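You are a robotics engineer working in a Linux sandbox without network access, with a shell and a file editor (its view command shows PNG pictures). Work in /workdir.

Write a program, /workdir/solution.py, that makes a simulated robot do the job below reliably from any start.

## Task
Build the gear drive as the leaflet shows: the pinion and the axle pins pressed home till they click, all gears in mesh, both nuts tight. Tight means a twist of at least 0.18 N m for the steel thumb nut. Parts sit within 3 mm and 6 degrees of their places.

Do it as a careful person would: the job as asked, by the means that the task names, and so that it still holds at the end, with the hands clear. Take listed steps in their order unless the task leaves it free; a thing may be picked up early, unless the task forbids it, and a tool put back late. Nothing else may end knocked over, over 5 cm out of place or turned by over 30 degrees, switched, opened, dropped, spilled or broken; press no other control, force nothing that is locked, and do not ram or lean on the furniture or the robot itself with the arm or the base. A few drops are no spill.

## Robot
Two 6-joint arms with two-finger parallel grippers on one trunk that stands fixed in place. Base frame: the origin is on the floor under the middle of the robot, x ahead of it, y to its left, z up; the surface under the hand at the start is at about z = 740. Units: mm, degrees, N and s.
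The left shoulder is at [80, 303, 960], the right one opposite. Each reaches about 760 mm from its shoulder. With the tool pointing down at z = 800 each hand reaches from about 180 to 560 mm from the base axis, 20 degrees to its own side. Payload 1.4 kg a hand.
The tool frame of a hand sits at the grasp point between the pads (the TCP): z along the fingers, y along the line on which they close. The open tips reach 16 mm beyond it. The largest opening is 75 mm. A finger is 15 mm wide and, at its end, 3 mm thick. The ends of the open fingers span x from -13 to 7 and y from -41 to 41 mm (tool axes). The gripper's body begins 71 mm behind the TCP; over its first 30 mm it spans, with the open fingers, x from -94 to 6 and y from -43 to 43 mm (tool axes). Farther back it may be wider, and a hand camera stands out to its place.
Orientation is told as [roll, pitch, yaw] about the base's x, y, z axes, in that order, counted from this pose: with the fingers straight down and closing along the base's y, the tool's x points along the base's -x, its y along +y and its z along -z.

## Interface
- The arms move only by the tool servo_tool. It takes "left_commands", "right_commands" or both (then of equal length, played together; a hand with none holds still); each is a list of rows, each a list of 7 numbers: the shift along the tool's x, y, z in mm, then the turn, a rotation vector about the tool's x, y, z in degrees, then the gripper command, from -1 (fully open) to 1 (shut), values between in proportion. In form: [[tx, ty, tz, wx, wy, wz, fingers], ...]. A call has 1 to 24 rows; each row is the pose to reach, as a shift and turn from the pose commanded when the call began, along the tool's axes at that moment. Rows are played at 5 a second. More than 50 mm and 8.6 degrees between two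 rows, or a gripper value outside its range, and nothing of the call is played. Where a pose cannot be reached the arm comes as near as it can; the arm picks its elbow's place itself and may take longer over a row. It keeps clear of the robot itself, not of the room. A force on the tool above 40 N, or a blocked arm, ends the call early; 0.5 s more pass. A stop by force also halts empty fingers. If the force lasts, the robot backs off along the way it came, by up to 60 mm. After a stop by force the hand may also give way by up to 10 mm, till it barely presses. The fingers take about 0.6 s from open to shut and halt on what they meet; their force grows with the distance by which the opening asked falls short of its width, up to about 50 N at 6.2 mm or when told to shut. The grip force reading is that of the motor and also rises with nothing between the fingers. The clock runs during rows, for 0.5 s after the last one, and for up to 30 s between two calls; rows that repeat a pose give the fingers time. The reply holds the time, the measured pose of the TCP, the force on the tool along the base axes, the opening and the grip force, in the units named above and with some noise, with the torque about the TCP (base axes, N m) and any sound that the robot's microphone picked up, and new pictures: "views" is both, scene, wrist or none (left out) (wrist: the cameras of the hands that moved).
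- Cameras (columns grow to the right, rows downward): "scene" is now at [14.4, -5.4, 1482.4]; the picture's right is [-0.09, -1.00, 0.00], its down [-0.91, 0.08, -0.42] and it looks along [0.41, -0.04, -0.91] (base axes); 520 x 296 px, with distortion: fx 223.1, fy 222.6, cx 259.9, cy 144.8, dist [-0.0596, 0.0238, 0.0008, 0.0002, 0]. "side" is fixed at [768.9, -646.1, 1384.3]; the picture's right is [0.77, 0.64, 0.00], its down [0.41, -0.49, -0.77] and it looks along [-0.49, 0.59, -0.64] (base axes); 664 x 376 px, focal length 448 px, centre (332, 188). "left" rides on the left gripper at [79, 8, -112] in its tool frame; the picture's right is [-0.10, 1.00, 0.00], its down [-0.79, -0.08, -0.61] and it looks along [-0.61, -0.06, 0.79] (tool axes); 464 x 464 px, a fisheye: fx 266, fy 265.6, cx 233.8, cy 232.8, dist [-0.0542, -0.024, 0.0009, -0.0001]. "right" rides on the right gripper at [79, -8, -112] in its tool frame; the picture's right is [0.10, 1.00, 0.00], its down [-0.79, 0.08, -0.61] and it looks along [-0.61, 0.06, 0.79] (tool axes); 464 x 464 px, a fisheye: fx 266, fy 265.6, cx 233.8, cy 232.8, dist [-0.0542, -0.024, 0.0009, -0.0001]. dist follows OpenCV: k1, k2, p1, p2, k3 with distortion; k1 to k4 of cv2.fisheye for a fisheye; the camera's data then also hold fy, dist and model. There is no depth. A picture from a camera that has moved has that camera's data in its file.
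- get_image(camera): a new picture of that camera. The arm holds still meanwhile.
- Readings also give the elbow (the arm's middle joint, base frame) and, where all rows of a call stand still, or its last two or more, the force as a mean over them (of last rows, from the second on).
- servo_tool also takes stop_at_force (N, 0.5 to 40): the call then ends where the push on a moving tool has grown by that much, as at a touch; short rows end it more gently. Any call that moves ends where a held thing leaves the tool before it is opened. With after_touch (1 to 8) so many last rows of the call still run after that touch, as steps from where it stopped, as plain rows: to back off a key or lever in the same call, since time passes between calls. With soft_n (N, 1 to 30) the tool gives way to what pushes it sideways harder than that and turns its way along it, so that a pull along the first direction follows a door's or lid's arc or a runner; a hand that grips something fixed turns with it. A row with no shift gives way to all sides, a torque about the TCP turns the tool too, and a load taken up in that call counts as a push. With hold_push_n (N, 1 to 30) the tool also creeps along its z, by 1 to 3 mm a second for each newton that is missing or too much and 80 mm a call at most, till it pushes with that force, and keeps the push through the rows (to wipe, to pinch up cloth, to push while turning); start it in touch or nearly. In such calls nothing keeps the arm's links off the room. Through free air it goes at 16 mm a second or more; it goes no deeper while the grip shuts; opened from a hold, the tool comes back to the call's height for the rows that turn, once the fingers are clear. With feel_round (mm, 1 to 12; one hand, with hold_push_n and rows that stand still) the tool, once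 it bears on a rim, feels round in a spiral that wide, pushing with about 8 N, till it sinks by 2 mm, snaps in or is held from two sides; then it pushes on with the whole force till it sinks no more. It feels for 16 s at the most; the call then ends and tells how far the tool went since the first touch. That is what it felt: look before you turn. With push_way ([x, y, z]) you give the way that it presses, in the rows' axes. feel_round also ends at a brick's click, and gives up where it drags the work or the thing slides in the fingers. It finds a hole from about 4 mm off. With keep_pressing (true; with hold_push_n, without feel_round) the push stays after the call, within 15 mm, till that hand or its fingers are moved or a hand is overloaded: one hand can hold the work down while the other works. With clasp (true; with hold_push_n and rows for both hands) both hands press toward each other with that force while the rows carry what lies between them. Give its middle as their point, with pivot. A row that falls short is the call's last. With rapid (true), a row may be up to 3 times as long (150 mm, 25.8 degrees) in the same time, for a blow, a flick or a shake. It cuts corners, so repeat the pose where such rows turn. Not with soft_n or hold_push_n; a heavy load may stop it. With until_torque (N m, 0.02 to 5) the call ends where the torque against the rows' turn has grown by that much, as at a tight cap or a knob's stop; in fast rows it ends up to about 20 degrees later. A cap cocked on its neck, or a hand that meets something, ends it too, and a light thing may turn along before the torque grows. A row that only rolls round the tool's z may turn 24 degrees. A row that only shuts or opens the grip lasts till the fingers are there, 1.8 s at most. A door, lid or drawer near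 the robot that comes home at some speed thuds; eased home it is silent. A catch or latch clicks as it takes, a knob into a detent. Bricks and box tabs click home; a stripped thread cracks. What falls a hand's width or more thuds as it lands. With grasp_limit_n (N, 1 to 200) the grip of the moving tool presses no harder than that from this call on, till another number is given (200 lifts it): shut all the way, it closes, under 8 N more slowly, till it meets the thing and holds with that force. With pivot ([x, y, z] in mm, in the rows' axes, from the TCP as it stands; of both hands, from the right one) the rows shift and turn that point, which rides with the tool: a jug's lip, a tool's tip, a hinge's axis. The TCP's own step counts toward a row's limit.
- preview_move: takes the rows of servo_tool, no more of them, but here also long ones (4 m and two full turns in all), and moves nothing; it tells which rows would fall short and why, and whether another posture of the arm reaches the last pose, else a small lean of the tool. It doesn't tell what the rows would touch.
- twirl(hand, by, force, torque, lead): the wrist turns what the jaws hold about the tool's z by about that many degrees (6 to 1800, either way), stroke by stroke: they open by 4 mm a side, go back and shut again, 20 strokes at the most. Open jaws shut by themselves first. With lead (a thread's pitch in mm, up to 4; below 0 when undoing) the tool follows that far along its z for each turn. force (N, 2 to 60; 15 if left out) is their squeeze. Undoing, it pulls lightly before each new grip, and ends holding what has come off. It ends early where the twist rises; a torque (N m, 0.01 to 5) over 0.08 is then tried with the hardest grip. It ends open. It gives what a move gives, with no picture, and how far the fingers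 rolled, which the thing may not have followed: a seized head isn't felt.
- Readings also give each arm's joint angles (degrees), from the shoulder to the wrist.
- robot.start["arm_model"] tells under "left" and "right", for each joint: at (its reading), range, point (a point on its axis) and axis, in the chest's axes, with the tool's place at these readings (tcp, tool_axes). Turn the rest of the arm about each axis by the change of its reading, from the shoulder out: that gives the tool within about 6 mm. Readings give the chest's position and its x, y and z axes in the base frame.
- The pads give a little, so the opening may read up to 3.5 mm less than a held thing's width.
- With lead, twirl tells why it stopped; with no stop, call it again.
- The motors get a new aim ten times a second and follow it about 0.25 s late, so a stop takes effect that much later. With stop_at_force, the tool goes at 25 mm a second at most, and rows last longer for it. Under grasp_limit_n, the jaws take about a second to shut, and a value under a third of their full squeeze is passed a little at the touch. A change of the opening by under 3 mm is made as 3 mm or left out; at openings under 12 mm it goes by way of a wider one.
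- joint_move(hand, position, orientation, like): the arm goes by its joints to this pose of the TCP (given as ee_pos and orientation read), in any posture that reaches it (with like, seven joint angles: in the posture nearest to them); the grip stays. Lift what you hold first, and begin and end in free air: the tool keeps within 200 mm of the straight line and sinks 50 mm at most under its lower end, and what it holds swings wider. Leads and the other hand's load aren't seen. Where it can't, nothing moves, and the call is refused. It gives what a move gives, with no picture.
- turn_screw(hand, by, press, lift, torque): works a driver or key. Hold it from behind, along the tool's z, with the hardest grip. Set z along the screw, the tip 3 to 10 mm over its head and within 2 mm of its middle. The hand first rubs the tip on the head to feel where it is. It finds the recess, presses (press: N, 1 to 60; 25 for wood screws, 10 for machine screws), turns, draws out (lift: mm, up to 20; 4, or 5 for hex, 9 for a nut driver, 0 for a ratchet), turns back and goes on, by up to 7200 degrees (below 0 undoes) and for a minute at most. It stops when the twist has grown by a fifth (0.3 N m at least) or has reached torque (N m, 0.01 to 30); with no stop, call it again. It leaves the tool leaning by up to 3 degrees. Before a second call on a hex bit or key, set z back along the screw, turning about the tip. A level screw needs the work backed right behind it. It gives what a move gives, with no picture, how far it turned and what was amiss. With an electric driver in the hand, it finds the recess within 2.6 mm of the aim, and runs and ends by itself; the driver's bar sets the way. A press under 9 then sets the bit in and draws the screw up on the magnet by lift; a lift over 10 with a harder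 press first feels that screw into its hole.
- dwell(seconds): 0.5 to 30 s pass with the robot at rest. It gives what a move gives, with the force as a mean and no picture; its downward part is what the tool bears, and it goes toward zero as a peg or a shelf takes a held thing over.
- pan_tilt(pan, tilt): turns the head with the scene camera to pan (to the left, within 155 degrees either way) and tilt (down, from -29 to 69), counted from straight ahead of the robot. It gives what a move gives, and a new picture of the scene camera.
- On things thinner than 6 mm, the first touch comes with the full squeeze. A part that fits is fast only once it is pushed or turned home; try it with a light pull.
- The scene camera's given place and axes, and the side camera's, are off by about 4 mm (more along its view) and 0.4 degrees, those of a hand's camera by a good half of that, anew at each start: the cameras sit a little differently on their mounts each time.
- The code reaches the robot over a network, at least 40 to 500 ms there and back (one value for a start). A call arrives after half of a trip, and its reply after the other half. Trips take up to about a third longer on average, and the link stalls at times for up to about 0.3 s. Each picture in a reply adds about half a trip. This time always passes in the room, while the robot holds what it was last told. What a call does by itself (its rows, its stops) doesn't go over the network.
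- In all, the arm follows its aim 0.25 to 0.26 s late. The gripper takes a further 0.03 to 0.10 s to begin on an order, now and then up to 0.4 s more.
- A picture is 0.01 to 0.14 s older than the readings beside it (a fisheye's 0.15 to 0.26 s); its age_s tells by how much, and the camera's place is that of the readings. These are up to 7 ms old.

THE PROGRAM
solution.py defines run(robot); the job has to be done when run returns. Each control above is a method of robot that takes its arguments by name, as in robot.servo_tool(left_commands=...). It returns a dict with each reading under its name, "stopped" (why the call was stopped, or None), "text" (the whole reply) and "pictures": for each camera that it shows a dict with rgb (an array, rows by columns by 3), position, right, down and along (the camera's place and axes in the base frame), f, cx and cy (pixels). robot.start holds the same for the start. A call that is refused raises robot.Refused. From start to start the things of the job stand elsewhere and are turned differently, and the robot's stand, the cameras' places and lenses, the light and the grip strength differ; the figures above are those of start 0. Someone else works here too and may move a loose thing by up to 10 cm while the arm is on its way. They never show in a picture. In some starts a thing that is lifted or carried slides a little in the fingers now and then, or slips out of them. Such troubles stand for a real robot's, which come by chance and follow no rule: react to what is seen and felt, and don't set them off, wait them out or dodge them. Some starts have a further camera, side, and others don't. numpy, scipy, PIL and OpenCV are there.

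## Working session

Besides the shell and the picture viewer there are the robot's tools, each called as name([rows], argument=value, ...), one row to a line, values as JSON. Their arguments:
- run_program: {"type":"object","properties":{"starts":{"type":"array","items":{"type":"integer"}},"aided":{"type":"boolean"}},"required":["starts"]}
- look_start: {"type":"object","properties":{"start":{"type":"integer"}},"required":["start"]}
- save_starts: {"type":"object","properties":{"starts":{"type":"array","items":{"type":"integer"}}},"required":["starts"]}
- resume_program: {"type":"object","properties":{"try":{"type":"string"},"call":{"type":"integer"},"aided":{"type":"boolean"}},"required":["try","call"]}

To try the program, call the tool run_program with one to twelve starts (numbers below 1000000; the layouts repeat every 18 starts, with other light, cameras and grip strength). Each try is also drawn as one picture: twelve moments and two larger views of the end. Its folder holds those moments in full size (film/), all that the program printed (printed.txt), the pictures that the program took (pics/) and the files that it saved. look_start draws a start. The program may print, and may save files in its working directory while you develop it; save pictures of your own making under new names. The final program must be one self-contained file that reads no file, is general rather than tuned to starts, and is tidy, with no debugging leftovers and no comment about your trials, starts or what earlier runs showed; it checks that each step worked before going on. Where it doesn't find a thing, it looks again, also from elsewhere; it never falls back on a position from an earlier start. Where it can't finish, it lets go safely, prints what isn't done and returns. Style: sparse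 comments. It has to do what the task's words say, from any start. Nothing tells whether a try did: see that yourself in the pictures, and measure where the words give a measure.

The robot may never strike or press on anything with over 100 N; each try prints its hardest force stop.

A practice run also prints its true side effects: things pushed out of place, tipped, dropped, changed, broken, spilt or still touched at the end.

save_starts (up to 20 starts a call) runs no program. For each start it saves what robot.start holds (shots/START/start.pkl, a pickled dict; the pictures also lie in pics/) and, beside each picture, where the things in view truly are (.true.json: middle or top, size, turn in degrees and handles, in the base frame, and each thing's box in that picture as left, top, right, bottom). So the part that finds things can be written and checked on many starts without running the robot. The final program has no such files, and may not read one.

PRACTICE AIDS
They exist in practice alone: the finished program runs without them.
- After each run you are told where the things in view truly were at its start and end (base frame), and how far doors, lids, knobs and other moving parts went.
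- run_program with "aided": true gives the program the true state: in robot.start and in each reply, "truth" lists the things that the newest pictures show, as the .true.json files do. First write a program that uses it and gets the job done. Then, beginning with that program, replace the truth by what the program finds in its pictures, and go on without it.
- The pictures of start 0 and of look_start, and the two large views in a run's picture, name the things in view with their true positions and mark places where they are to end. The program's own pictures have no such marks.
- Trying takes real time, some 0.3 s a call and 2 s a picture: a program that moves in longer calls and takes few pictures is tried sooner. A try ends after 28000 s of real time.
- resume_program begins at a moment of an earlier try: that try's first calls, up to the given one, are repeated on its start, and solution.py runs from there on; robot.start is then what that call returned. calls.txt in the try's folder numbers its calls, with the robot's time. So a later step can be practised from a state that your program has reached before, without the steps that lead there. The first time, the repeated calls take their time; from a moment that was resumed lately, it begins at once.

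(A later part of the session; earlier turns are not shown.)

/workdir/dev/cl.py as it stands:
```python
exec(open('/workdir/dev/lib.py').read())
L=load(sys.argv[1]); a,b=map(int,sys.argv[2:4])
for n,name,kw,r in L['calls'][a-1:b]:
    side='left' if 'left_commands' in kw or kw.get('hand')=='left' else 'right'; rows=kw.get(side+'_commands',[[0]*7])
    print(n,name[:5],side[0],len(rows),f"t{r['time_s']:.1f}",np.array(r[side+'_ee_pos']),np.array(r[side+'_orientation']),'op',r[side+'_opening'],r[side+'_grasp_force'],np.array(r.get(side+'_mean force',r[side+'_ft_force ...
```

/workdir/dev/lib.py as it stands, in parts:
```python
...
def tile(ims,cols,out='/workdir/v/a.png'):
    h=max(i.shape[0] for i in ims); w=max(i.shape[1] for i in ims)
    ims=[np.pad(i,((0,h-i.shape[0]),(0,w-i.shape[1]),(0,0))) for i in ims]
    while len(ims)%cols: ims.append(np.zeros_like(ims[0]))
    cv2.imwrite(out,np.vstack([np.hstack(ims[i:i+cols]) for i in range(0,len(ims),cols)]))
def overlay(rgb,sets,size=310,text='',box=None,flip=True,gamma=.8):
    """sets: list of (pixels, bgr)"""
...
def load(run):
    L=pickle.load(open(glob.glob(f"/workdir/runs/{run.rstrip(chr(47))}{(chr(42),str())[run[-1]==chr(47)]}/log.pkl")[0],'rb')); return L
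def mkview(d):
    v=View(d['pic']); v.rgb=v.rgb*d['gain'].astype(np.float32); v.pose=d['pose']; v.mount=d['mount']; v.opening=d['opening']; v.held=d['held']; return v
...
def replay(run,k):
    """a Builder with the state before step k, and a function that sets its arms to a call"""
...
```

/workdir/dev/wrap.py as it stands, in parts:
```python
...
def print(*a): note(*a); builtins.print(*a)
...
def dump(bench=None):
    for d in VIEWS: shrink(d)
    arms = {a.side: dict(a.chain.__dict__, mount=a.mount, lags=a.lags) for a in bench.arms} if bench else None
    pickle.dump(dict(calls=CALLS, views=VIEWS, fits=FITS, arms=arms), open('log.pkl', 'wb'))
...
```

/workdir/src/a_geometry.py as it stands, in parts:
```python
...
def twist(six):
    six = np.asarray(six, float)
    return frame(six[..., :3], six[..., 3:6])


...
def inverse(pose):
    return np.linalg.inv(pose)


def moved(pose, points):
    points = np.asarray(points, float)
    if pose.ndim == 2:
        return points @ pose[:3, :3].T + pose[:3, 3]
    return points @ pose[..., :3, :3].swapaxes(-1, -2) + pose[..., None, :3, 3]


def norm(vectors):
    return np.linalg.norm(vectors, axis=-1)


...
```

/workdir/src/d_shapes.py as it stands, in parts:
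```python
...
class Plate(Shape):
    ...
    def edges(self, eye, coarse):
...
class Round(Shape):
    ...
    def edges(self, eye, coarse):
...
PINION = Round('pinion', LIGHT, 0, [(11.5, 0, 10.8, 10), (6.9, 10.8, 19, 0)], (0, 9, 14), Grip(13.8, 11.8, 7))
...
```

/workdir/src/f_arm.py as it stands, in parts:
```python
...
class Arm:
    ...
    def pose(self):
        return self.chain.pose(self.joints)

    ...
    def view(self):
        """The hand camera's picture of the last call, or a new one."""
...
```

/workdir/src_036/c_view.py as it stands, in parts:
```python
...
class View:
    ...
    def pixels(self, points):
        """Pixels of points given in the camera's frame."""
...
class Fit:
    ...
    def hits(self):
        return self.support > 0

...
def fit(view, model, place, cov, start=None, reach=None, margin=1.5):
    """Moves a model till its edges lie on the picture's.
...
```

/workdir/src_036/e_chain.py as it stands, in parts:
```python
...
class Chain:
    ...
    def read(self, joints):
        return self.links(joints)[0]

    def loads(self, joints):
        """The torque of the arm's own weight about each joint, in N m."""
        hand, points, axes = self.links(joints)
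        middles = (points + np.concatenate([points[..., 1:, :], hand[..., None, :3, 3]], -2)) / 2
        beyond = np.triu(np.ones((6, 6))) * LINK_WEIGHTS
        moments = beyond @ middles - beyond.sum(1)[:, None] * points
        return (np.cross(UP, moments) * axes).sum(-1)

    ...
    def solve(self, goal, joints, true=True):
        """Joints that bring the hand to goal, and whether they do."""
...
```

```bash
cd /workdir; awk '/STEP the pinion/,/\[147\] TROUBLE/' runs/037_start39/log.txt | sed 's/  */ /g' | cut -c1-130 | grep -E 'v57|v58|v63|v64|v65|v66|v67|v68|v69|plan|TROU|grip' | head -70
```

```text
 [111] plan True 39.98 right 345 -16
 fit v57 sight_plate 49/195 [-0.02 -0.09 -0.09 0.01 0.01 -0. ] sd [0.6 0.88 0.83 0.14 0.16 0.14]
 fit v57 refine 21/133 [ 1.77 -1.79 -0.01 0. 0. -0. ] sd [0.93 0.6 0.69 0.2 0.2 3. ]
 fit v57 refine 9/132 [-1.16 -0.8 0.05 0. -0. -0. ] sd [1.11 0.7 0.69 0.2 0.2 3. ]
 fit v57 refine 22/133 [ 1.76 -1.89 -0.01 0. 0. -0. ] sd [0.97 0.64 0.69 0.2 0.2 3. ]
 fit v57 refine 10/132 [-0.77 -0.94 0.04 0. -0. -0. ] sd [1.43 0.73 0.69 0.2 0.2 3. ]
 fit v57 refine 12/132 [-1.2 -0.65 0.05 0. -0. 0. ] sd [1.05 0.62 0.69 0.2 0.2 3. ]
 fit v57 refine 24/133 [ 1.65 -1.86 -0.01 0. 0. -0. ] sd [0.91 0.59 0.69 0.2 0.2 3. ]
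 fit v57 refine 18/103 [-0.34 0.19 0. -0. 0. -0. ] sd [0.52 0.54 0.69 0.2 0.2 3. ]
 fit v57 refine 17/103 [-0.36 0.22 0. -0. 0. 0. ] sd [0.53 0.54 0.69 0.2 0.2 3. ]
 fit v57 refine 18/103 [ 0.6 -0.56 0.02 0. 0. -0. ] sd [0.62 0.63 0.69 0.2 0.2 3. ]
 fit v57 refine 21/103 [-0.79 0.49 -0.02 -0. -0. -0. ] sd [0.59 0.62 0.69 0.2 0.2 3. ]
 fit v57 refine 21/103 [-0.95 0.57 -0.02 -0. -0. -0. ] sd [0.52 0.58 0.69 0.2 0.2 3. ]
 fit v57 refine 17/103 [ 0.32 -0.4 0.02 0. 0. -0. ] sd [0.58 0.6 0.69 0.2 0.2 3. ]
 fit v57 refine 25/165 [-0.32 -0.28 -0. 0. -0. 0. ] sd [0.46 0.57 0.69 0.2 0.2 3. ]
 fit v57 refine 26/165 [-0.69 0.24 -0.02 0. -0. -0. ] sd [0.41 0.48 0.69 0.2 0.2 3. ]
 fit v57 refine 29/165 [ 2.17 0.94 0. 0. 0. -0. ] sd [0.42 0.5 0.69 0.2 0.2 3. ]
 fit v57 refine 27/165 [ 0.71 1.94 -0.04 -0. 0. 0. ] sd [0.41 0.48 0.69 0.2 0.2 3. ]
 fit v57 refine 25/165 [-1.53 0.08 -0.05 0. -0. -0. ] sd [0.44 0.49 0.69 0.2 0.2 3. ]
 fit v57 refine 28/165 [ 0.51 -1.75 0.04 0. -0. 0. ] sd [0.45 0.52 0.69 0.2 0.2 3. ]
 fit v57 measure 26/104 [ 1.8 0.22 -0.02 0. 0. -0. ] sd [0.29 0.45 0.7 0.2 0.2 3. ]
 fit v57 refine 27/105 [ 1.56 0.32 -0.01 0. 0. -0.17] sd [0.3 0.45 0.7 0.2 0.2 2.46]
 fit v57 refine 22/105 [ 1.25 0.12 -0.01 -0. 0. -0.52] sd [0.48 0.48 0.7 0.2 0.2 2.69]
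 fit v57 refine 26/105 [ 1.58 0.36 -0.01 0. 0. 0.04] sd [0.29 0.44 0.7 0.2 0.2 2.44]
 fit v57 refine 14/105 [-0.81 0.69 -0.01 -0. -0. -0.06] sd [0.66 0.59 0.7 0.2 0.2 2.94]
 fit v57 refine 13/105 [-1.19 1.06 -0.01 -0. -0. 0.24] sd [0.51 0.59 0.7 0.2 0.2 2.81]
 fit v57 refine 17/104 [-0.84 -1.27 0.02 0. -0. -0.16] sd [0.46 0.67 0.7 0.2 0.2 2.86]
 fit v57 refine 18/192 [-0.26 -1.39 0.03 0.01 -0. -0. ] sd [0.94 0.41 0.69 0.2 0.2 3. ]
 fit v57 refine 18/192 [-1.02 -1.13 0.05 0.01 -0. 0. ] sd [0.91 0.41 0.69 0.2 0.2 3. ]
 fit v57 refine 13/192 [ 1.58 1.04 -0.06 -0.01 0.01 0. ] sd [0.83 0.58 0.69 0.2 0.2 3. ]
 fit v57 refine 15/192 [ 0.07 1.64 -0.01 -0.01 -0. 0. ] sd [0.74 0.46 0.69 0.2 0.2 3. ]
 fit v57 refine 17/192 [-1.43 -1.06 0.06 0.01 -0.01 0. ] sd [1.01 0.43 0.69 0.2 0.2 3. ]
 fit v57 refine 19/192 [-0.39 -1.37 0.03 0.01 -0. -0. ] sd [0.94 0.42 0.69 0.2 0.2 3. ]
 fit v57 refine 122/132 [-0.41 0.94 -0. 0.01 0.01 -0. ] sd [0.46 0.33 0.69 0.2 0.2 3. ]
 fit v57 refine 43/122 [ 3.04 1.8 -0.1 -0. 0.01 -0. ] sd [0.57 0.26 0.69 0.2 0.2 3. ]
 fit v57 refine 33/131 [ 0.72 -2.94 0.02 -0. 0. 0. ] sd [0.46 0.35 0.7 0.2 0.2 3. ]
 fit v57 refine 17/132 [-0.38 0.19 -0. -0. -0. 0. ] sd [0.56 0.58 0.7 0.2 0.2 3. ]
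 fit v57 refine 103/103 [-0.03 -1.69 0.24 -0.01 -0.01 -0. ] sd [0.25 0.33 0.68 0.2 0.2 3. ]
 fit v57 refine 57/165 [ 0.96 -2.79 0.14 0. -0. 0. ] sd [0.31 0.37 0.69 0.2 0.2 3. ]
 fit v57 refine 70/165 [ 0.61 -2.39 0.03 0. -0. 0. ] sd [0.31 0.39 0.69 0.2 0.2 3. ]
 fit v57 refine 59/165 [ 0.88 -2.66 0.1 0. -0. -0. ] sd [0.31 0.38 0.69 0.2 0.2 3. ]
 fit v57 refine 49/165 [-0.75 4.15 -0.06 -0.01 -0. 0. ] sd [0.34 0.36 0.69 0.2 0.2 3. ]
 fit v57 refine 27/165 [-1.94 0.73 -0.07 0. -0. 0. ] sd [0.4 0.61 0.69 0.2 0.2 3. ]
 fit v57 refine 60/165 [ 0.8 -2.6 0.09 0. -0. 0. ] sd [0.31 0.39 0.69 0.2 0.2 3. ]
 fit v57 refine 17/92 [ 1.48 1.09 0. -0. 0. -0. ] sd [0.44 0.47 0.7 0.2 0.2 3. ]
 fit v57 refine 57/148 [ 1.54 -0.68 0. -0. 0. 0. ] sd [0.3 0.24 0.69 0.2 0.2 3. ]
 fit v57 refine 54/149 [ 1.37 -0.89 0.01 0. 0. -0. ] sd [0.31 0.25 0.69 0.2 0.2 3. ]
 fit v57 refine 56/148 [ 1.51 -0.77 0.01 0. 0. 0. ] sd [0.3 0.25 0.69 0.2 0.2 3. ]
 fit v57 refine 49/148 [ 0.16 2.78 0.01 -0. 0. 0. ] sd [0.36 0.3 0.7 0.2 0.2 3. ]
 fit v57 refine 46/156 [-1.41 0.08 -0.02 -0. -0. 0. ] sd [0.34 0.28 0.7 0.2 0.2 3. ]
 fit v57 refine 55/150 [ 1.23 -1.1 -0.01 -0. 0. -0. ] sd [0.32 0.26 0.69 0.2 0.2 3. ]
 fit v57 refine 27/103 [-1.25 -0.39 0.02 -0. -0. -0. ] sd [0.7 0.35 0.69 0.2 0.2 3. ]
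 fit v57 measure 58/102 [ 1.81 1.08 -0.03 0.01 -0. 0. ] sd [0.29 0.22 0.69 0.2 0.2 3. ]
 fit v57 refine 54/101 [ 2.25 0.26 0.03 -0. 0.01 -1.13] sd [0.26 0.24 0.69 0.2 0.2 1.82]
 fit v57 measure 9/90 [ 0.06 -1.24 0.01 0. -0. 0. ] sd [1.7 0.52 0.7 0.2 0.2 3. ]
 fit v57 refine 34/99 [ 0.37 0.02 -0.01 -0. -0. 0.17] sd [0.59 0.41 0.69 0.2 0.2 2.93]
 fit v57 refine 155/192 [-1.58 -0.94 0.2 0.13 0.01 0. ] sd [0.45 0.2 0.68 0.17 0.19 3. ]
 fit v57 refine 35/191 [ 0.47 1.56 0.02 -0. -0. 0. ] sd [0.88 0.53 0.7 0.2 0.2 3. ]
 [114] TROUBLE the pinion is not where it was
 fit v58 sight_plate 167/183 [ 0.03 0.34 0.27 -0.1 -0.09 0.06] sd [0.41 0.37 0.54 0.1 0.09 0.09]
 fit v58 measure 183/248 [-0.49 0.23 -0.08 -0.02 -0.01 0. ] sd [0.77 0.34 0.66 0.2 0.2 3. ]
 fit v58 refine 181/249 [ 0.1 0.25 0.02 -0. 0.01 -0.72] sd [0.77 0.36 0.67 0.2 0.2 1.19]
 fit v58 measure 58/91 [ 0. -0.91 0.05 -0. 0. 0. ] sd [0.62 0.41 0.69 0.2 0.2 3. ]
 fit v58 refine 74/98 [ 0.13 -0.49 0.03 -0.01 -0. 0.22] sd [0.52 0.38 0.69 0.2 0.2 2.28]
 fit v58 refine 19/133 [-0.75 0.02 0.04 -0. -0. 0. ] sd [1.15 0.7 0.69 0.2 0.2 3. ]
 fit v58 refine 18/133 [-0.66 -0.11 0.03 -0. -0. -0. ] sd [1.15 0.71 0.69 0.2 0.2 3. ]
 fit v58 refine 17/133 [-0.26 -0.12 0.02 -0. -0. -0. ] sd [1.14 0.71 0.69 0.2 0.2 3. ]
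 fit v58 refine 18/133 [-0.45 -0.05 0.03 -0. -0. -0. ] sd [1.21 0.72 0.69 0.2 0.2 3. ]
 fit v58 refine 20/133 [-0.72 -0.1 0.03 -0. -0. -0. ] sd [1.1 0.7 0.69 0.2 0.2 3. ]
 fit v58 refine 18/133 [-0.66 -0.02 0.04 -0. -0. 0. ] sd [1.1 0.69 0.69 0.2 0.2 3. ]
```

```bash
cd /workdir; python3 dev/cl.py 037_start39/ 111 147 | sed 's/  */ /g'; cat > dev/vo.py <<'E'
exec(open('/workdir/dev/lib.py').read())
# vo.py run state view... : known things drawn on views
b,at,L=replay(sys.argv[1],int(sys.argv[2])); ims=[]
for n in map(int,sys.argv[3:]):
    d=L['views'][n]; v=mkview(d); P=[]
    for t in [b.plate]+b.things:
        if hasattr(t.shape,'edges'):
            p=inverse(v.pose)@t.pose; e=t.shape.edges(inverse(p)[:3,3],True); q=moved(p,e[:,:3]); P.append(v.pixels(q[q[:,2]>20]))
    ims.append(overlay(v.rgb,[(np.vstack(P)[::2],(0,255,0))],size=620,box=(232,200,200),flip=False,text=f"v{n} c{d['call']} {d['joints'].round(0)}"))
tile(ims,2)
E
python3 dev/vo.py 037_start39/ 1 57 58 63 65
```

```text
111 servo r 14 t419.6 [ 432.4 -105.8 823.2] [-0.8 -1.4 89.1] op 74.9 0.0 [ 0.22 -0.33 -1.53] -0.02 
112 servo r 17 t424.9 [ 464.1 -126.1 855.1] [ 5.8 -3.4 23.8] op 20.5 0.0 [-3. -1.8 -0.1] -0.02 200 
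113 servo r 16 t428.8 [ 556.8 -153.7 855.4] [ 9.9 9.2 -59.3] op 20.5 0.0 [-3.4 -0.8 -0.2] 0.02 200 
114 servo r 16 t432.6 [ 618.6 -209.2 855.9] [ 2.4 17.4 -106. ] op 20.5 0.1 [-2.26 -0.01 0.24] 0.0 200 
115 servo r 19 t439.4 [ 238.4 -426.8 1013.6] [ -0.6 -7.2 -35.4] op 20.5 0.1 [ 1.5 -0.4 -0.2] 0.01 
116 joint r 1 t440.2 [ 240.3 -427.4 1013.1] [ -0.5 -7.7 -35.2] op 20.5 0.1 [ 0.1 -0.2 0.4] -0.02 
117 servo r 19 t444.8 [ 549.4 -201.1 930.5] [ 1.8 -22.7 8.8] op 74.9 0.1 [-2.59 -0.56 -1.07] 0.05 
118 servo r 17 t451.3 [ 584.3 -191.6 885. ] [ 15.9 4.1 -60.9] op 20.8 0.0 [-3.7 1.1 -0.6] 0.01 200 
119 servo r 16 t455.2 [ 619. -208.8 854.6] [ 2.2 17.4 -106.2] op 20.8 0.0 [-2.81 -0.08 0.04] 0.03 200 
120 servo r 19 t461.8 [ 238.2 -426.6 1013.5] [ -0.6 -7. -35.3] op 20.8 0.0 [ 1.7 -0.5 0.8] 0.0 
121 joint r 1 t462.8 [ 240.1 -427.6 1012.8] [ -0.5 -7.5 -35. ] op 20.8 0.0 [0.1 0. 0.2] 0.03 
122 servo r 19 t467.3 [ 550. -201.4 931.5] [ 1.8 -22.9 8.8] op 74.9 0.2 [-2.77 -0.63 -0.58] 0.02 
123 servo r 17 t473.9 [ 584.8 -191.5 886.4] [ 16.1 4.1 -60.8] op 21.1 0.2 [-3.3 -1.5 -0.9] 0.03 200 
124 servo r 16 t477.8 [ 619.2 -208.5 856.8] [ 2.6 17.4 -105.8] op 21.1 0.0 [-1.41 0.04 0.13] 0.0 200 
125 servo r 19 t484.3 [ 237.9 -426.8 1013.3] [ -0.3 -6.9 -35.3] op 21.1 0.0 [ 1.4 -1. 1.1] -0.01 
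126 joint r 1 t485.2 [ 241. -428. 1012.8] [ -0.3 -7.5 -34.8] op 21.1 0.1 [ 0.2 -0.2 1.5] 0.04 
127 servo r 19 t489.8 [ 548.7 -201.4 930.3] [ 1.8 -22.6 8.8] op 74.9 0.0 [-2.68 -0.43 -0.66] -0.01 
128 servo r 9 t494.9 [ 615.8 -204.6 853.1] [ 0.9 -27.5 13.9] op 20.8 0.0 [-2.85 -0.33 -0.3 ] 0.0 200 
129 servo r 4 t496.9 [ 614.4 -204.3 793.8] [ 0.9 -27.2 13.9] op 20.8 0.1 [0.1 0.2 0.6] 0.0 
130 servo r 11 t499.7 [ 618.9 -204.9 800.8] [ 0.7 -28.9 14.1] op 20.8 0.1 [-0.4 1.3 1.2] -0.03 
131 servo r 11 t502.6 [ 617.4 -205.7 794.8] [ 1.2 -28.2 13.7] op 20.8 0.0 [0.8 0.5 1.3] -0.05 
132 servo r 2 t503.7 [ 615.3 -205.6 792.6] [ 1.2 -27.9 13.7] op 20.8 0.1 [ 1.9 -0.1 0.4] 0.0 
133 servo r 23 t509.8 [ 242.1 -430.7 1013.4] [ -0.5 -7.9 -35.2] op 20.8 0.1 [ 0.9 -0.5 1.3] 0.03 
134 joint r 1 t510.7 [ 241.7 -428.7 1012.2] [ -0.4 -7.6 -34.9] op 20.8 0.1 [ 0.4 -1.2 1. ] -0.01 
135 servo r 19 t515.2 [ 548.4 -203. 929.7] [ 1.5 -22.2 8.9] op 74.9 0.0 [-2.15 -0.24 -0.5 ] 0.02 
136 servo r 11 t519.7 [ 612.7 -199.7 851.8] [ 1.7 -26.9 -16.6] op 20.8 0.0 [-3.45 -0.92 -0.24] -0.02 200 
137 servo r 3 t521.5 [ 612.8 -202.2 794.7] [ 2.2 -26.6 -16.7] op 20.8 0.1 [-0.3 -0.1 0.1] -0.02 
138 servo r 11 t524.3 [ 616.5 -202.1 794.7] [ 2.8 -27.1 -17.2] op 20.8 0.2 [-0.7 -0.1 1. ] -0.01 
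139 servo r 11 t527.2 [ 618.2 -201.4 795. ] [ 2.5 -27.7 -17.1] op 20.8 0.1 [-1.1 -1. 0.2] -0.03 
140 servo r 2 t528.3 [ 618.3 -201. 795.4] [ 2.5 -27.7 -17.1] op 20.8 0.1 [ 1. -1. 0.9] -0.03 
141 servo r 8 t531.1 [ 618.5 -199.4 784. ] [ 3. -27.6 -16.7] op 20.8 0.1 [0.32 0.37 1.15] -0.01 
142 servo r 5 t532.8 [ 619.1 -201.8 786.1] [ 2.2 -28.1 -16.7] op 20.8 0.2 [ 2.54 0.18 -0.47] -0.01 
143 servo r 4 t534.2 [ 616. -201.3 780.6] [ 2.6 -27.4 -16.7] op 20.8 0.0 [ 0.17 0.35 -0.43] -0.02 
144 servo r 4 t535.7 [ 616. -200.6 780.5] [ 2.6 -27.4 -16.6] op 0.0 42.9 [ 1.71 0.31 -0.1 ] 0.0 
145 servo r 2 t536.9 [ 616. -200.6 780.6] [ 2.6 -27.4 -16.6] op 0.0 42.3 [ 1.8 1.1 -0.6] -0.03 
146 servo r 4 t538.6 [ 615.9 -200.7 780.6] [ 2.7 -27.4 -16.6] op 21.1 0.1 [ 0.82 0.41 -0.01] -0.03 
147 servo r 10 t541.3 [ 614.2 -201.3 799.5] [ 2.4 -26.8 -16.4] op 21.1 0.0 [ 0.62 0.27 -0.71] 0.0 
```

View /workdir/v/a.png

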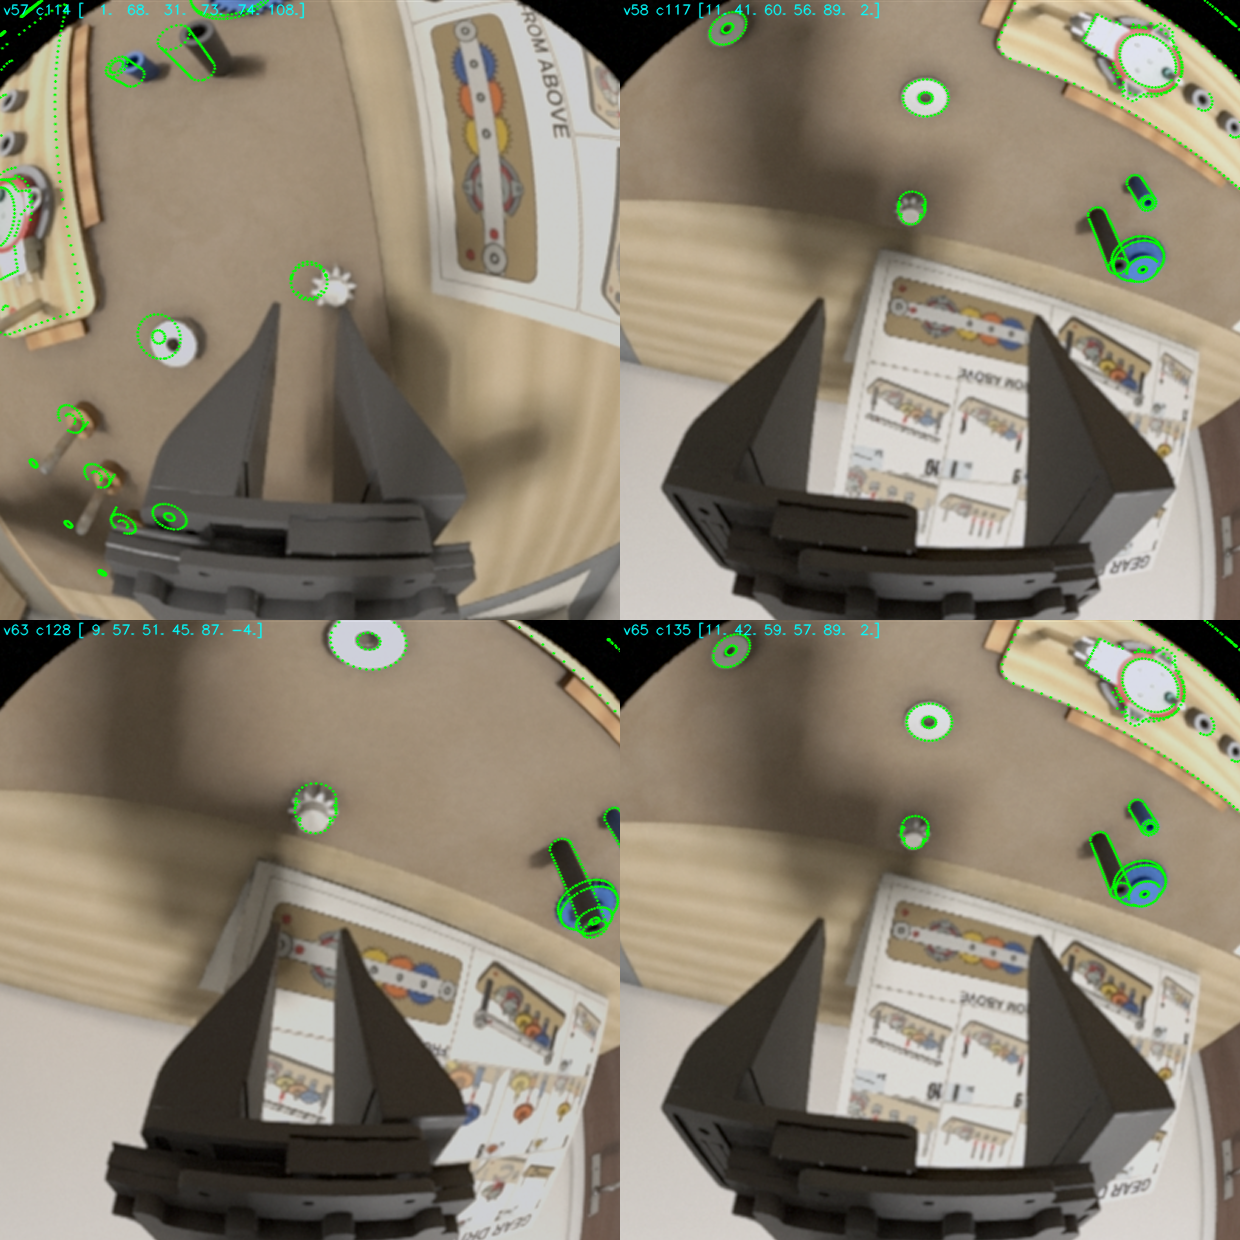

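```bash
cd /workdir; cat src/e_chain.py
```

```text
# ---------------------------------------------------------------- kinematics

# Spread of what the motors do not know: the plate's pose, each joint's offset and
# its sag under load, the hand's seat, and each joint's play.
ERRORS = np.array([9, 9, 9, 0.8, 0.8, 1] + [0.8, 0.8, 0.8, 2.5, 2.5, 2.5] + [0.01, 0.05, 0.15, 0.3, 0.3, 0.01]
                  + [1.2, 1.2, 2, 0.3, 0.3, 0.01] + [0.07] * 6)
SAG = slice(12, 18)
PLAY = slice(24, 30)
LINK_WEIGHTS = np.array([0, 12, 9, 4.5, 4, 5]) / 1000


class Chain:
    """The six joints of an arm, and what has been learnt of their errors."""

    def __init__(self, model, chest):
        self.turning = [i for i, (low, high) in enumerate(model['range']) if high > low]
        self.zero, self.limits, points, axes = (np.array(model[key], float)[self.turning]
                                                for key in ('at', 'range', 'point', 'axis'))
        self.points, self.axes = points + chest, unit(axes)
        hand_turn = Rotation.from_matrix(np.array(model['tool_axes']).T).as_rotvec(degrees=True)
        self.hand = frame(np.array(model['tcp']) + chest, hand_turn)
        self.screws = np.zeros((6, 4, 4))
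        self.screws[:, :3, :3] = np.cross(self.axes[:, None], np.eye(3)).swapaxes(1, 2)
        self.screws[:, :3, 3] = np.cross(self.points, self.axes)
        self.squares = self.screws @ self.screws
        self.stand = self.base = np.eye(4)
        self.errors = np.zeros(len(ERRORS))
        self.errors[SAG] = 0, 0.06, 0, 0.5, 0.4, 0
        self.cov = np.diag(ERRORS ** 2)
        self.last_seen = self.zero

    def links(self, joints):
        """The hand's pose as the motors read it, with each joint's point and axis."""
        angles = np.radians(joints - self.zero)[..., None, None]
        poses = np.eye(4) + np.sin(angles) * self.screws + (1 - np.cos(angles)) * self.squares
        for i in range(1, 6):
            poses[..., i, :, :] = poses[..., i - 1, :, :] @ poses[..., i, :, :]
        turns = poses[..., :3, :3]
        return (poses[..., 5, :, :] @ self.hand,
                (turns @ self.points[..., None])[..., 0] + poses[..., :3, 3],
                (turns @ self.axes[..., None])[..., 0])

    def read(self, joints):
        return self.links(joints)[0]

    def loads(self, joints):
        """The torque of the arm's own weight about each joint, in N m."""
        hand, points, axes = self.links(joints)
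        middles = (points + np.concatenate([points[..., 1:, :], hand[..., None, :3, 3]], -2)) / 2
        beyond = np.triu(np.ones((6, 6))) * LINK_WEIGHTS
        moments = beyond @ middles - beyond.sum(1)[:, None] * points
        return (np.cross(UP, moments) * axes).sum(-1)

    def pose(self, joints, errors=None):
        """The hand's true pose over the plate."""
        errors = self.errors if errors is None else errors
        true = joints + errors[..., 6:12] + errors[..., SAG] * self.loads(joints) + errors[..., PLAY]
        return twist(errors[..., :6]) @ self.stand @ self.read(true) @ twist(errors[..., 18:24])

    def jacobian(self, joints, true=True):
        """Shift (mm) and turn (degrees) of the hand for a degree of each joint."""
        hand, points, axes = self.links(joints)
        shifts = np.radians(np.cross(axes, hand[..., None, :3, 3] - points))
        turn = self.stand[:3, :3] if true else np.eye(3)
        return np.concatenate([shifts @ turn.T, axes @ turn.T], -1).swapaxes(-1, -2)

    def solve(self, goal, joints, true=True):
        """Joints that bring the hand to goal, and whether they do."""
        batch, goal = goal.shape[:-2], goal.reshape(-1, 4, 4)
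        joints = np.broadcast_to(joints, batch + (6,)).reshape(-1, 6).astype(float)
        weights = np.array([1, 1, 1, 4, 4, 4.0])
        low, high = self.limits.T
        misses, going = np.full(len(goal), np.inf), np.arange(len(goal))
        for turn in range(25):
            if not len(going):
                break
            pose = self.pose(joints[going]) if true else self.read(joints[going])
            miss = untwist(goal[going] @ inverse(pose))
            miss[:, :3] = goal[going, :3, 3] - pose[:, :3, 3]
            miss *= weights
            gaining = (norm(miss) > 0.02) & ((norm(miss) < 0.9 * misses[going]) | (turn < 5))
            misses[going] = norm(miss)
            going, miss = going[gaining], miss[gaining]
            slopes = self.jacobian(joints[going], true) * weights[:, None]
            across = slopes.swapaxes(-1, -2)
            step = np.linalg.solve(across @ slopes + 0.01 * np.eye(6), across @ miss[..., None])[..., 0]
            step *= np.minimum(1, 20 / (abs(step).max(-1, keepdims=True) + 1e-9))
            joints[going] = np.clip(joints[going] + step, np.maximum(low, [-180, -180, 15, -180, -180, -180]), high)
        return joints.reshape(batch + (6,)), misses.reshape(batch) < 0.2

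    def reach(self, goal):
        """Like solve from any posture, and with room left in every joint."""
        local = inverse(self.stand) @ goal
        way = local[..., :2, 3] - self.points[0, :2]
        azimuth = np.degrees(np.arctan2(way[..., 1], way[..., 0]))
        roll = wrapped(azimuth - hand_yaw(local))
        mirror = self.axes[0, 2]
        seed = np.stack(np.broadcast_arrays(mirror * azimuth, 30, 95, 30, 90, mirror * np.clip(roll, -110, 110)), -1)
        joints, solved = self.solve(goal, seed)
        return joints, solved & self.roomy(joints)

    def roomy(self, joints):
        low, high = self.limits.T
        return ((joints > low + 6) & (joints < high - 6)).all(-1) & (abs(joints[..., 2] - 93) < 60)

    def loosen(self, joints):
        """Forgets the play of the joints that have moved since the last look; the plate may have shifted, too."""
        kept = np.ones(len(ERRORS))
        kept[PLAY] = 0.95 * np.exp(-abs(joints - self.last_seen) / 15)
        self.errors = self.errors * kept
        self.cov = self.cov * np.outer(kept, kept) + np.diag((1 - kept ** 2) * ERRORS ** 2)
        self.cov[[0, 1, 5], [0, 1, 5]] += np.array([0.15, 0.15, 0.04]) ** 2
        self.last_seen = joints

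    def doubt(self, joints, mount):
        """How the errors move the camera, and the covariance of its pose."""
        nudges = np.vstack([np.zeros(len(ERRORS)), 1e-3 * np.eye(len(ERRORS))])
        cameras = self.pose(joints, self.errors + nudges) @ mount
        slopes = untwist(inverse(cameras[0]) @ cameras[1:]).T / 1e-3
        return slopes, slopes @ self.cov @ slopes.T + np.diag([0.1] * 3 + [0.03] * 3) ** 2

    def learn(self, joints, mount, shift, cov):
        """Takes in where a picture shows the camera to be."""
        slopes, before = self.doubt(joints, mount)
        gain = self.cov @ slopes.T @ np.linalg.inv(before)
        self.errors = self.errors + gain @ shift
        self.cov = self.cov - gain @ (before - cov) @ gain.T
```

```bash
cd /workdir; cat > dev/t33.py <<'E'
exec(open('/workdir/dev/lib.py').read())
b,at,L=replay('037_start39/',1)
for n in (57,59,61):
    d=L['views'][n]; v=mkview(d); cov=np.diag([8,8,5,1.5,1.5,1.5])**2
    def model(eye,coarse):
        E=[]
        for t in [b.plate]+b.things:
            if hasattr(t.shape,'edges') and t.shape is not PINION:
                e=t.shape.edges(moved(inverse(t.pose),eye),True).copy(); R=t.pose[:3,:3]
                e[:,:3]=moved(t.pose,e[:,:3]); e[:,3:6]=e[:,3:6]@R.T; e[:,6:9]=e[:,6:9]@R.T; E.append(e)
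        return np.vstack(E)
    rng=np.random.default_rng(0)
    f=max((fit(v,model,lambda x:inverse(v.pose@twist(x)),cov,rng.multivariate_normal(np.zeros(6),cov)*(k>0)) for k in range(8)),key=lambda f:f.hits.sum())
    print(n,f.hits.sum(),len(f.hits),f.values, 'joints',d['joints'],'aim-j',d['aim']-d['joints'])
    arm=b.arms[1]; true=v.pose@twist(f.values)@inverse(v.mount); q,ok=arm.chain.solve(true,d['joints']); print('   dq',q-d['joints'],ok,'tcp',true[:3,3]-arm.chain.pose(d['joints'])[:3,3], 'loads',arm.chain.loads(d['joints']))
    r=L['calls'][d['call']-1][3]; print('   read',r['right_joint angles'],r['right_elbow'],d['pic'].get('age_s'))
E
python3 dev/t33.py
```

```text
57 767 1017 [-8.2  -7.55  4.88 -0.33 -0.69 -1.29] joints [  0.65  68.29  31.41  72.69  74.19 107.84] aim-j [-0.4   1.6  -0.89  0.71 -0.89  0.61]
   dq [ 0.71 -1.78  5.02 -1.97  0.08 -0.22] True tcp [-6.34 -8.85 -7.32] loads [ 0.   11.9   4.91  0.38  0.25 -0.  ]
   read [0.5, 68.5, 0.0, 31.1, 72.9, 74.0, 107.9] [325.8, -297.9, 1056.9] 0.235
59 765 1011 [-8.77 -6.86  5.5  -0.3  -0.68 -1.33] joints [  0.71  68.84  30.64  73.06  74.15 108.09] aim-j [-0.51  1.26 -0.49  0.61 -0.84  0.21]
   dq [ 0.62 -2.11  5.74 -2.37  0.03 -0.3 ] True tcp [-5.67 -9.18 -7.54] loads [ 0.   11.92  4.9   0.38  0.25 -0.  ]
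   read [0.5, 68.9, 0.0, 30.6, 73.2, 74.0, 108.0] [326.1, -298.0, 1054.9] 0.228
61 773 1013 [-8.84 -7.49  5.21 -0.4  -0.68 -1.36] joints [  0.76  68.44  30.92  72.86  74.25 107.79] aim-j [-0.57  1.58 -0.61  0.74 -0.95  0.46]
   dq [ 0.69 -1.92  5.31 -2.12  0.14 -0.22] True tcp [-5.98 -8.96 -7.47] loads [ 0.   11.91  4.91  0.38  0.25 -0.01]
   read [0.6, 68.7, 0.0, 30.7, 73.1, 74.1, 107.8] [326.1, -297.1, 1056.0] 0.232
```

```bash
cd /workdir; cat > dev/t34.py <<'E'
exec(open('/workdir/dev/lib.py').read())
import os
R=[]
for f in sorted(glob.glob('/workdir/runs/03[57]_*/log.pkl')):
    L=pickle.load(open(f,'rb')); name=f.split('/')[-2]
    last={}
    for F in L['fits']:
        if F['who']=='sight_plate' and F['n']>22: last[F['n']]=F
    for n,F in last.items():
        d=L['views'][n]; R.append((name,n,d['side'],d['joints'],F['hits'].sum(),len(F['hits']),F['values']))
    del L
pickle.dump(R,open('/tmp/R.pkl','wb'))
print(len(R))
for r in R:
    if r[5]>60 and (r[4]<0.55*r[5] or norm(r[6][:3])>3): print(r[0],r[1],r[2][0],r[3].round(0),r[4],r[5],r[6][:3])
J=np.array([r[3] for r in R]); print('elbow<45:',[(r[0][-2:],r[1],int(r[3][2]),int(r[3][5]),int(r[4]),r[5]) for r in R if r[3][2]<42 and r[5]>30][:40])
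E
python3 dev/t34.py
```

```text
3214
035_start19 66 r [39. 61. 42. 53. 92.  5.] 28 291 [-0.26  0.15 -0.01]
035_start19 153 l [ 43.  29. 117.  31.  89. -47.] 60 120 [-0.01 -0.19 -0.08]
035_start19 154 l [ 43.  31. 118.  29.  89. -47.] 58 123 [ 0.01 -0.24 -0.16]
035_start20 195 r [ 43.  59.  65.  28. 116.  41.] 54 115 [-0.39  0.11 -0.02]
035_start20 231 l [ 35.  20. 111.  47. 129.  84.] 56 103 [ 0.47 -0.33 -0.01]
035_start20 289 l [15. 39. 83. 60. 90. 70.] 13 87 [-0.04  0.03  0.01]
035_start21 97 r [35. 62. 38. 78. 89. 62.] 33 392 [ 0.03 -0.18 -0.02]
035_start21 173 r [-41.  12. 152. -20.   9. -55.] 19 230 [-0.05 -0.07 -0.37]
035_start22 55 r [52. 60. 44. 72. 88. 72.] 67 367 [-0.43 -0.5   0.49]
035_start22 58 r [52. 60. 42. 74. 88. 72.] 54 395 [ 0.17  0.04 -0.04]
035_start22 242 r [ 18.  54.  52.  70.  88. -72.] 31 104 [ 0.28 -0.5  -0.13]
035_start24 24 r [24. 68. 31. 84. 83. 94.] 51 469 [0.11 0.3  0.03]
035_start25 112 l [ 46.  25. 152. -45.  71. -12.] 104 198 [-0.01  0.04 -0.  ]
037_start34 88 l [41. 56. 52. 45. 93.  2.] 36 350 [ 0.1  -0.03 -0.15]
037_start34 96 l [ 43.  40.  85.  19. 115.  28.] 42 270 [ 0.17 -0.46 -0.16]
037_start34 101 l [  4.  76.  26.  62.  59. 111.] 39 182 [0.08 0.19 0.06]
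037_start34 102 l [  4.  86.  20.  58.  57. 111.] 24 85 [-0.17  1.33  0.5 ]
037_start34 148 l [ 32.  54.  54.  68. 107.  78.] 9 62 [-0.18  0.03 -0.04]
037_start39 57 r [  1.  68.  31.  73.  74. 108.] 49 195 [-0.02 -0.09 -0.09]
037_start39 59 r [  1.  69.  31.  73.  74. 108.] 42 194 [0.01 0.22 0.22]
037_start39 61 r [  1.  68.  31.  73.  74. 108.] 52 195 [-0.08  0.16  0.15]
037_start39 113 r [  5.  57.  43.  58.  54. -57.] 67 360 [ 0.57 -0.37 -0.06]
037_start39 170 r [  3.  59.  42.  54.  68. -41.] 65 289 [ 0.18 -0.44  0.01]
037_start39 295 r [  3.  60.  42.  52.  68. -41.] 38 230 [ 0.02 -0.39 -0.04]
037_start39 344 r [  3.  61.  40.  55.  68. -41.] 49 284 [ 0.09 -0.36 -0.06]
037_start51 89 l [  2.  49.  62.  64.  92. -60.] 53 146 [ 0.31  0.93 -0.  ]
037_start51 90 l [  3.  51.  71.  52.  92. -60.] 32 114 [ 0.11  0.82 -0.1 ]
037_start51 91 l [  3.  52.  74.  48.  92. -60.] 31 95 [ 0.27  0.91 -0.13]
037_start51 105 l [ 23.  54.  56.  64.  92. 110.] 18 106 [-0.07 -0.28 -0.14]
037_start51 106 l [ 22.  60.  59.  55.  91. 110.] 19 108 [-0.02 -0.59 -0.05]
037_start51 107 l [ 22.  61.  60.  54.  91. 110.] 19 96 [ 0.02 -0.2   0.02]
elbow<45: [('19', 66, 41, 5, 28, 291), ('19', 67, 41, 5, 236, 278), ('19', 71, 38, 5, 259, 310), ('20', 132, 40, 6, 81, 83), ('20', 140, 35, -84, 202, 275), ('20', 149, 41, 6, 80, 82), ('20', 156, 38, -84, 217, 275), ('20', 183, 40, 6, 77, 82), ('20', 222, 41, 7, 75, 80), ('21', 34, 36, 0, 124, 133), ('21', 35, 32, 1, 488, 503), ('21', 94, 40, 61, 346, 370), ('21', 97, 38, 61, 33, 392), ('21', 138, 31, -13, 0, 44), ('21', 140, 32, -11, 98, 114), ('21', 141, 36, -11, 87, 99), ('21', 142, 37, -11, 70, 70), ('22', 58, 41, 72, 54, 395), ('24', 24, 30, 94, 51, 469), ('24', 25, 37, 93, 393, 409), ('24', 26, 38, 94, 339, 364), ('24', 86, 41, -47, 163, 188), ('25',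 91, 33, 48, 68, 68), ('25', 139, 38, 24, 227, 251), ('25', 174, 41, 5, 87, 87), ('25', 184, 38, -44, 172, 189), ('25', 187, 41, -44, 204, 214), ('25', 244, 31, -65, 78, 79), ('33', 29, 39, -7, 522, 532), ('33', 61, 41, 65, 346, 370), ('33', 64, 40, 65, 330, 387), ('26', 30, 37, 25, 129, 139), ('26', 51, 32, -21, 422, 498), ('26', 55, 38, 2, 339, 390), ('26', 56, 39, 2, 310, 374), ('26', 58, 37, 2, 337, 405), ('26', 149, 34, -20, 216, 277), ('26', 208, 41, -78, 183, 217), ('27', 24, 33, 44, 310, 324), ('27', 25, 41, 43, 233, 243)]
```

```bash
cd /workdir; awk '/\[127\] plan/,/\[147\] TROUBLE/' runs/037_start39/log.txt | sed 's/  */ /g' | cut -c1-130 | grep -E 'sight_plate|plan|TROU|grip'; python3 dev/vo.py 037_start39/ 1 64 66 67 68; python3 - <<'E'
import pickle
L=pickle.load(open('/workdir/runs/037_start39/log.pkl','rb'))
print([(n,d['call']) for n,d in enumerate(L['views']) if 126<d['call']<152])
for n,name,kw,r in L['calls'][135:147]: print(n,r['right_joint angles'], r['right_ee_pos'])
E
```

```text
 [127] plan False 30.72 right 105 25
 fit v63 sight_plate 0/0 [0. 0. 0. 0. 0. 0.] sd [0.52 0.64 0.59 0.15 0.11 0.1 ]
 fit v64 sight_plate 0/0 [0. 0. 0. 0. 0. 0.] sd [0.57 0.71 0.62 0.15 0.12 0.1 ]
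 [132] TROUBLE the pinion is not where it was
 fit v65 sight_plate 178/194 [ 0.02 0.21 0.08 -0.07 -0.05 0.04] sd [0.4 0.37 0.54 0.1 0.09 0.08]
 [135] plan False 35.02 right 75 25
 fit v66 sight_plate 0/0 [0. 0. 0. 0. 0. 0.] sd [0.54 0.65 0.57 0.15 0.12 0.11]
 fit v67 sight_plate 0/0 [0. 0. 0. 0. 0. 0.] sd [0.59 0.73 0.59 0.15 0.13 0.11]
 [143] grip [1.06 2.05 2.96] [-0.35 0.17 -0.43]
 [147] TROUBLE the fingers did not close on the pinion
[(62, 127), (63, 128), (64, 132), (65, 135), (66, 136), (67, 140), (68, 150), (69, 151)]
136 [11.6, 58.3, 0.0, 48.1, 48.7, 100.8, 25.4] [612.7, -199.7, 851.8]
137 [11.1, 60.8, 0.0, 56.3, 38.0, 100.1, 25.1] [612.8, -202.2, 794.7]
138 [11.0, 61.3, 0.0, 55.6, 37.6, 99.9, 25.3] [616.5, -202.1, 794.7]
139 [11.2, 61.4, 0.0, 55.5, 37.3, 100.5, 25.3] [618.2, -201.4, 795.0]
140 [11.2, 61.4, 0.0, 55.4, 37.3, 100.5, 25.3] [618.3, -201.0, 795.4]
141 [11.2, 62.2, 0.0, 56.6, 35.1, 99.8, 24.9] [618.5, -199.4, 784.0]
142 [11.3, 62.0, 0.0, 56.6, 35.2, 100.7, 24.9] [619.1, -201.8, 786.1]
143 [11.1, 62.0, 0.0, 57.6, 34.6, 100.0, 24.9] [616.0, -201.3, 780.6]
144 [11.2, 62.1, 0.0, 57.5, 34.7, 100.0, 24.9] [616.0, -200.6, 780.5]
145 [11.2, 62.0, 0.0, 57.5, 34.7, 100.0, 24.9] [616.0, -200.6, 780.6]
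146 [11.2, 62.0, 0.0, 57.6, 34.6, 99.9, 24.8] [615.9, -200.7, 780.6]
147 [11.1, 60.8, 0.0, 55.4, 38.7, 99.9, 24.8] [614.2, -201.3, 799.5]
```

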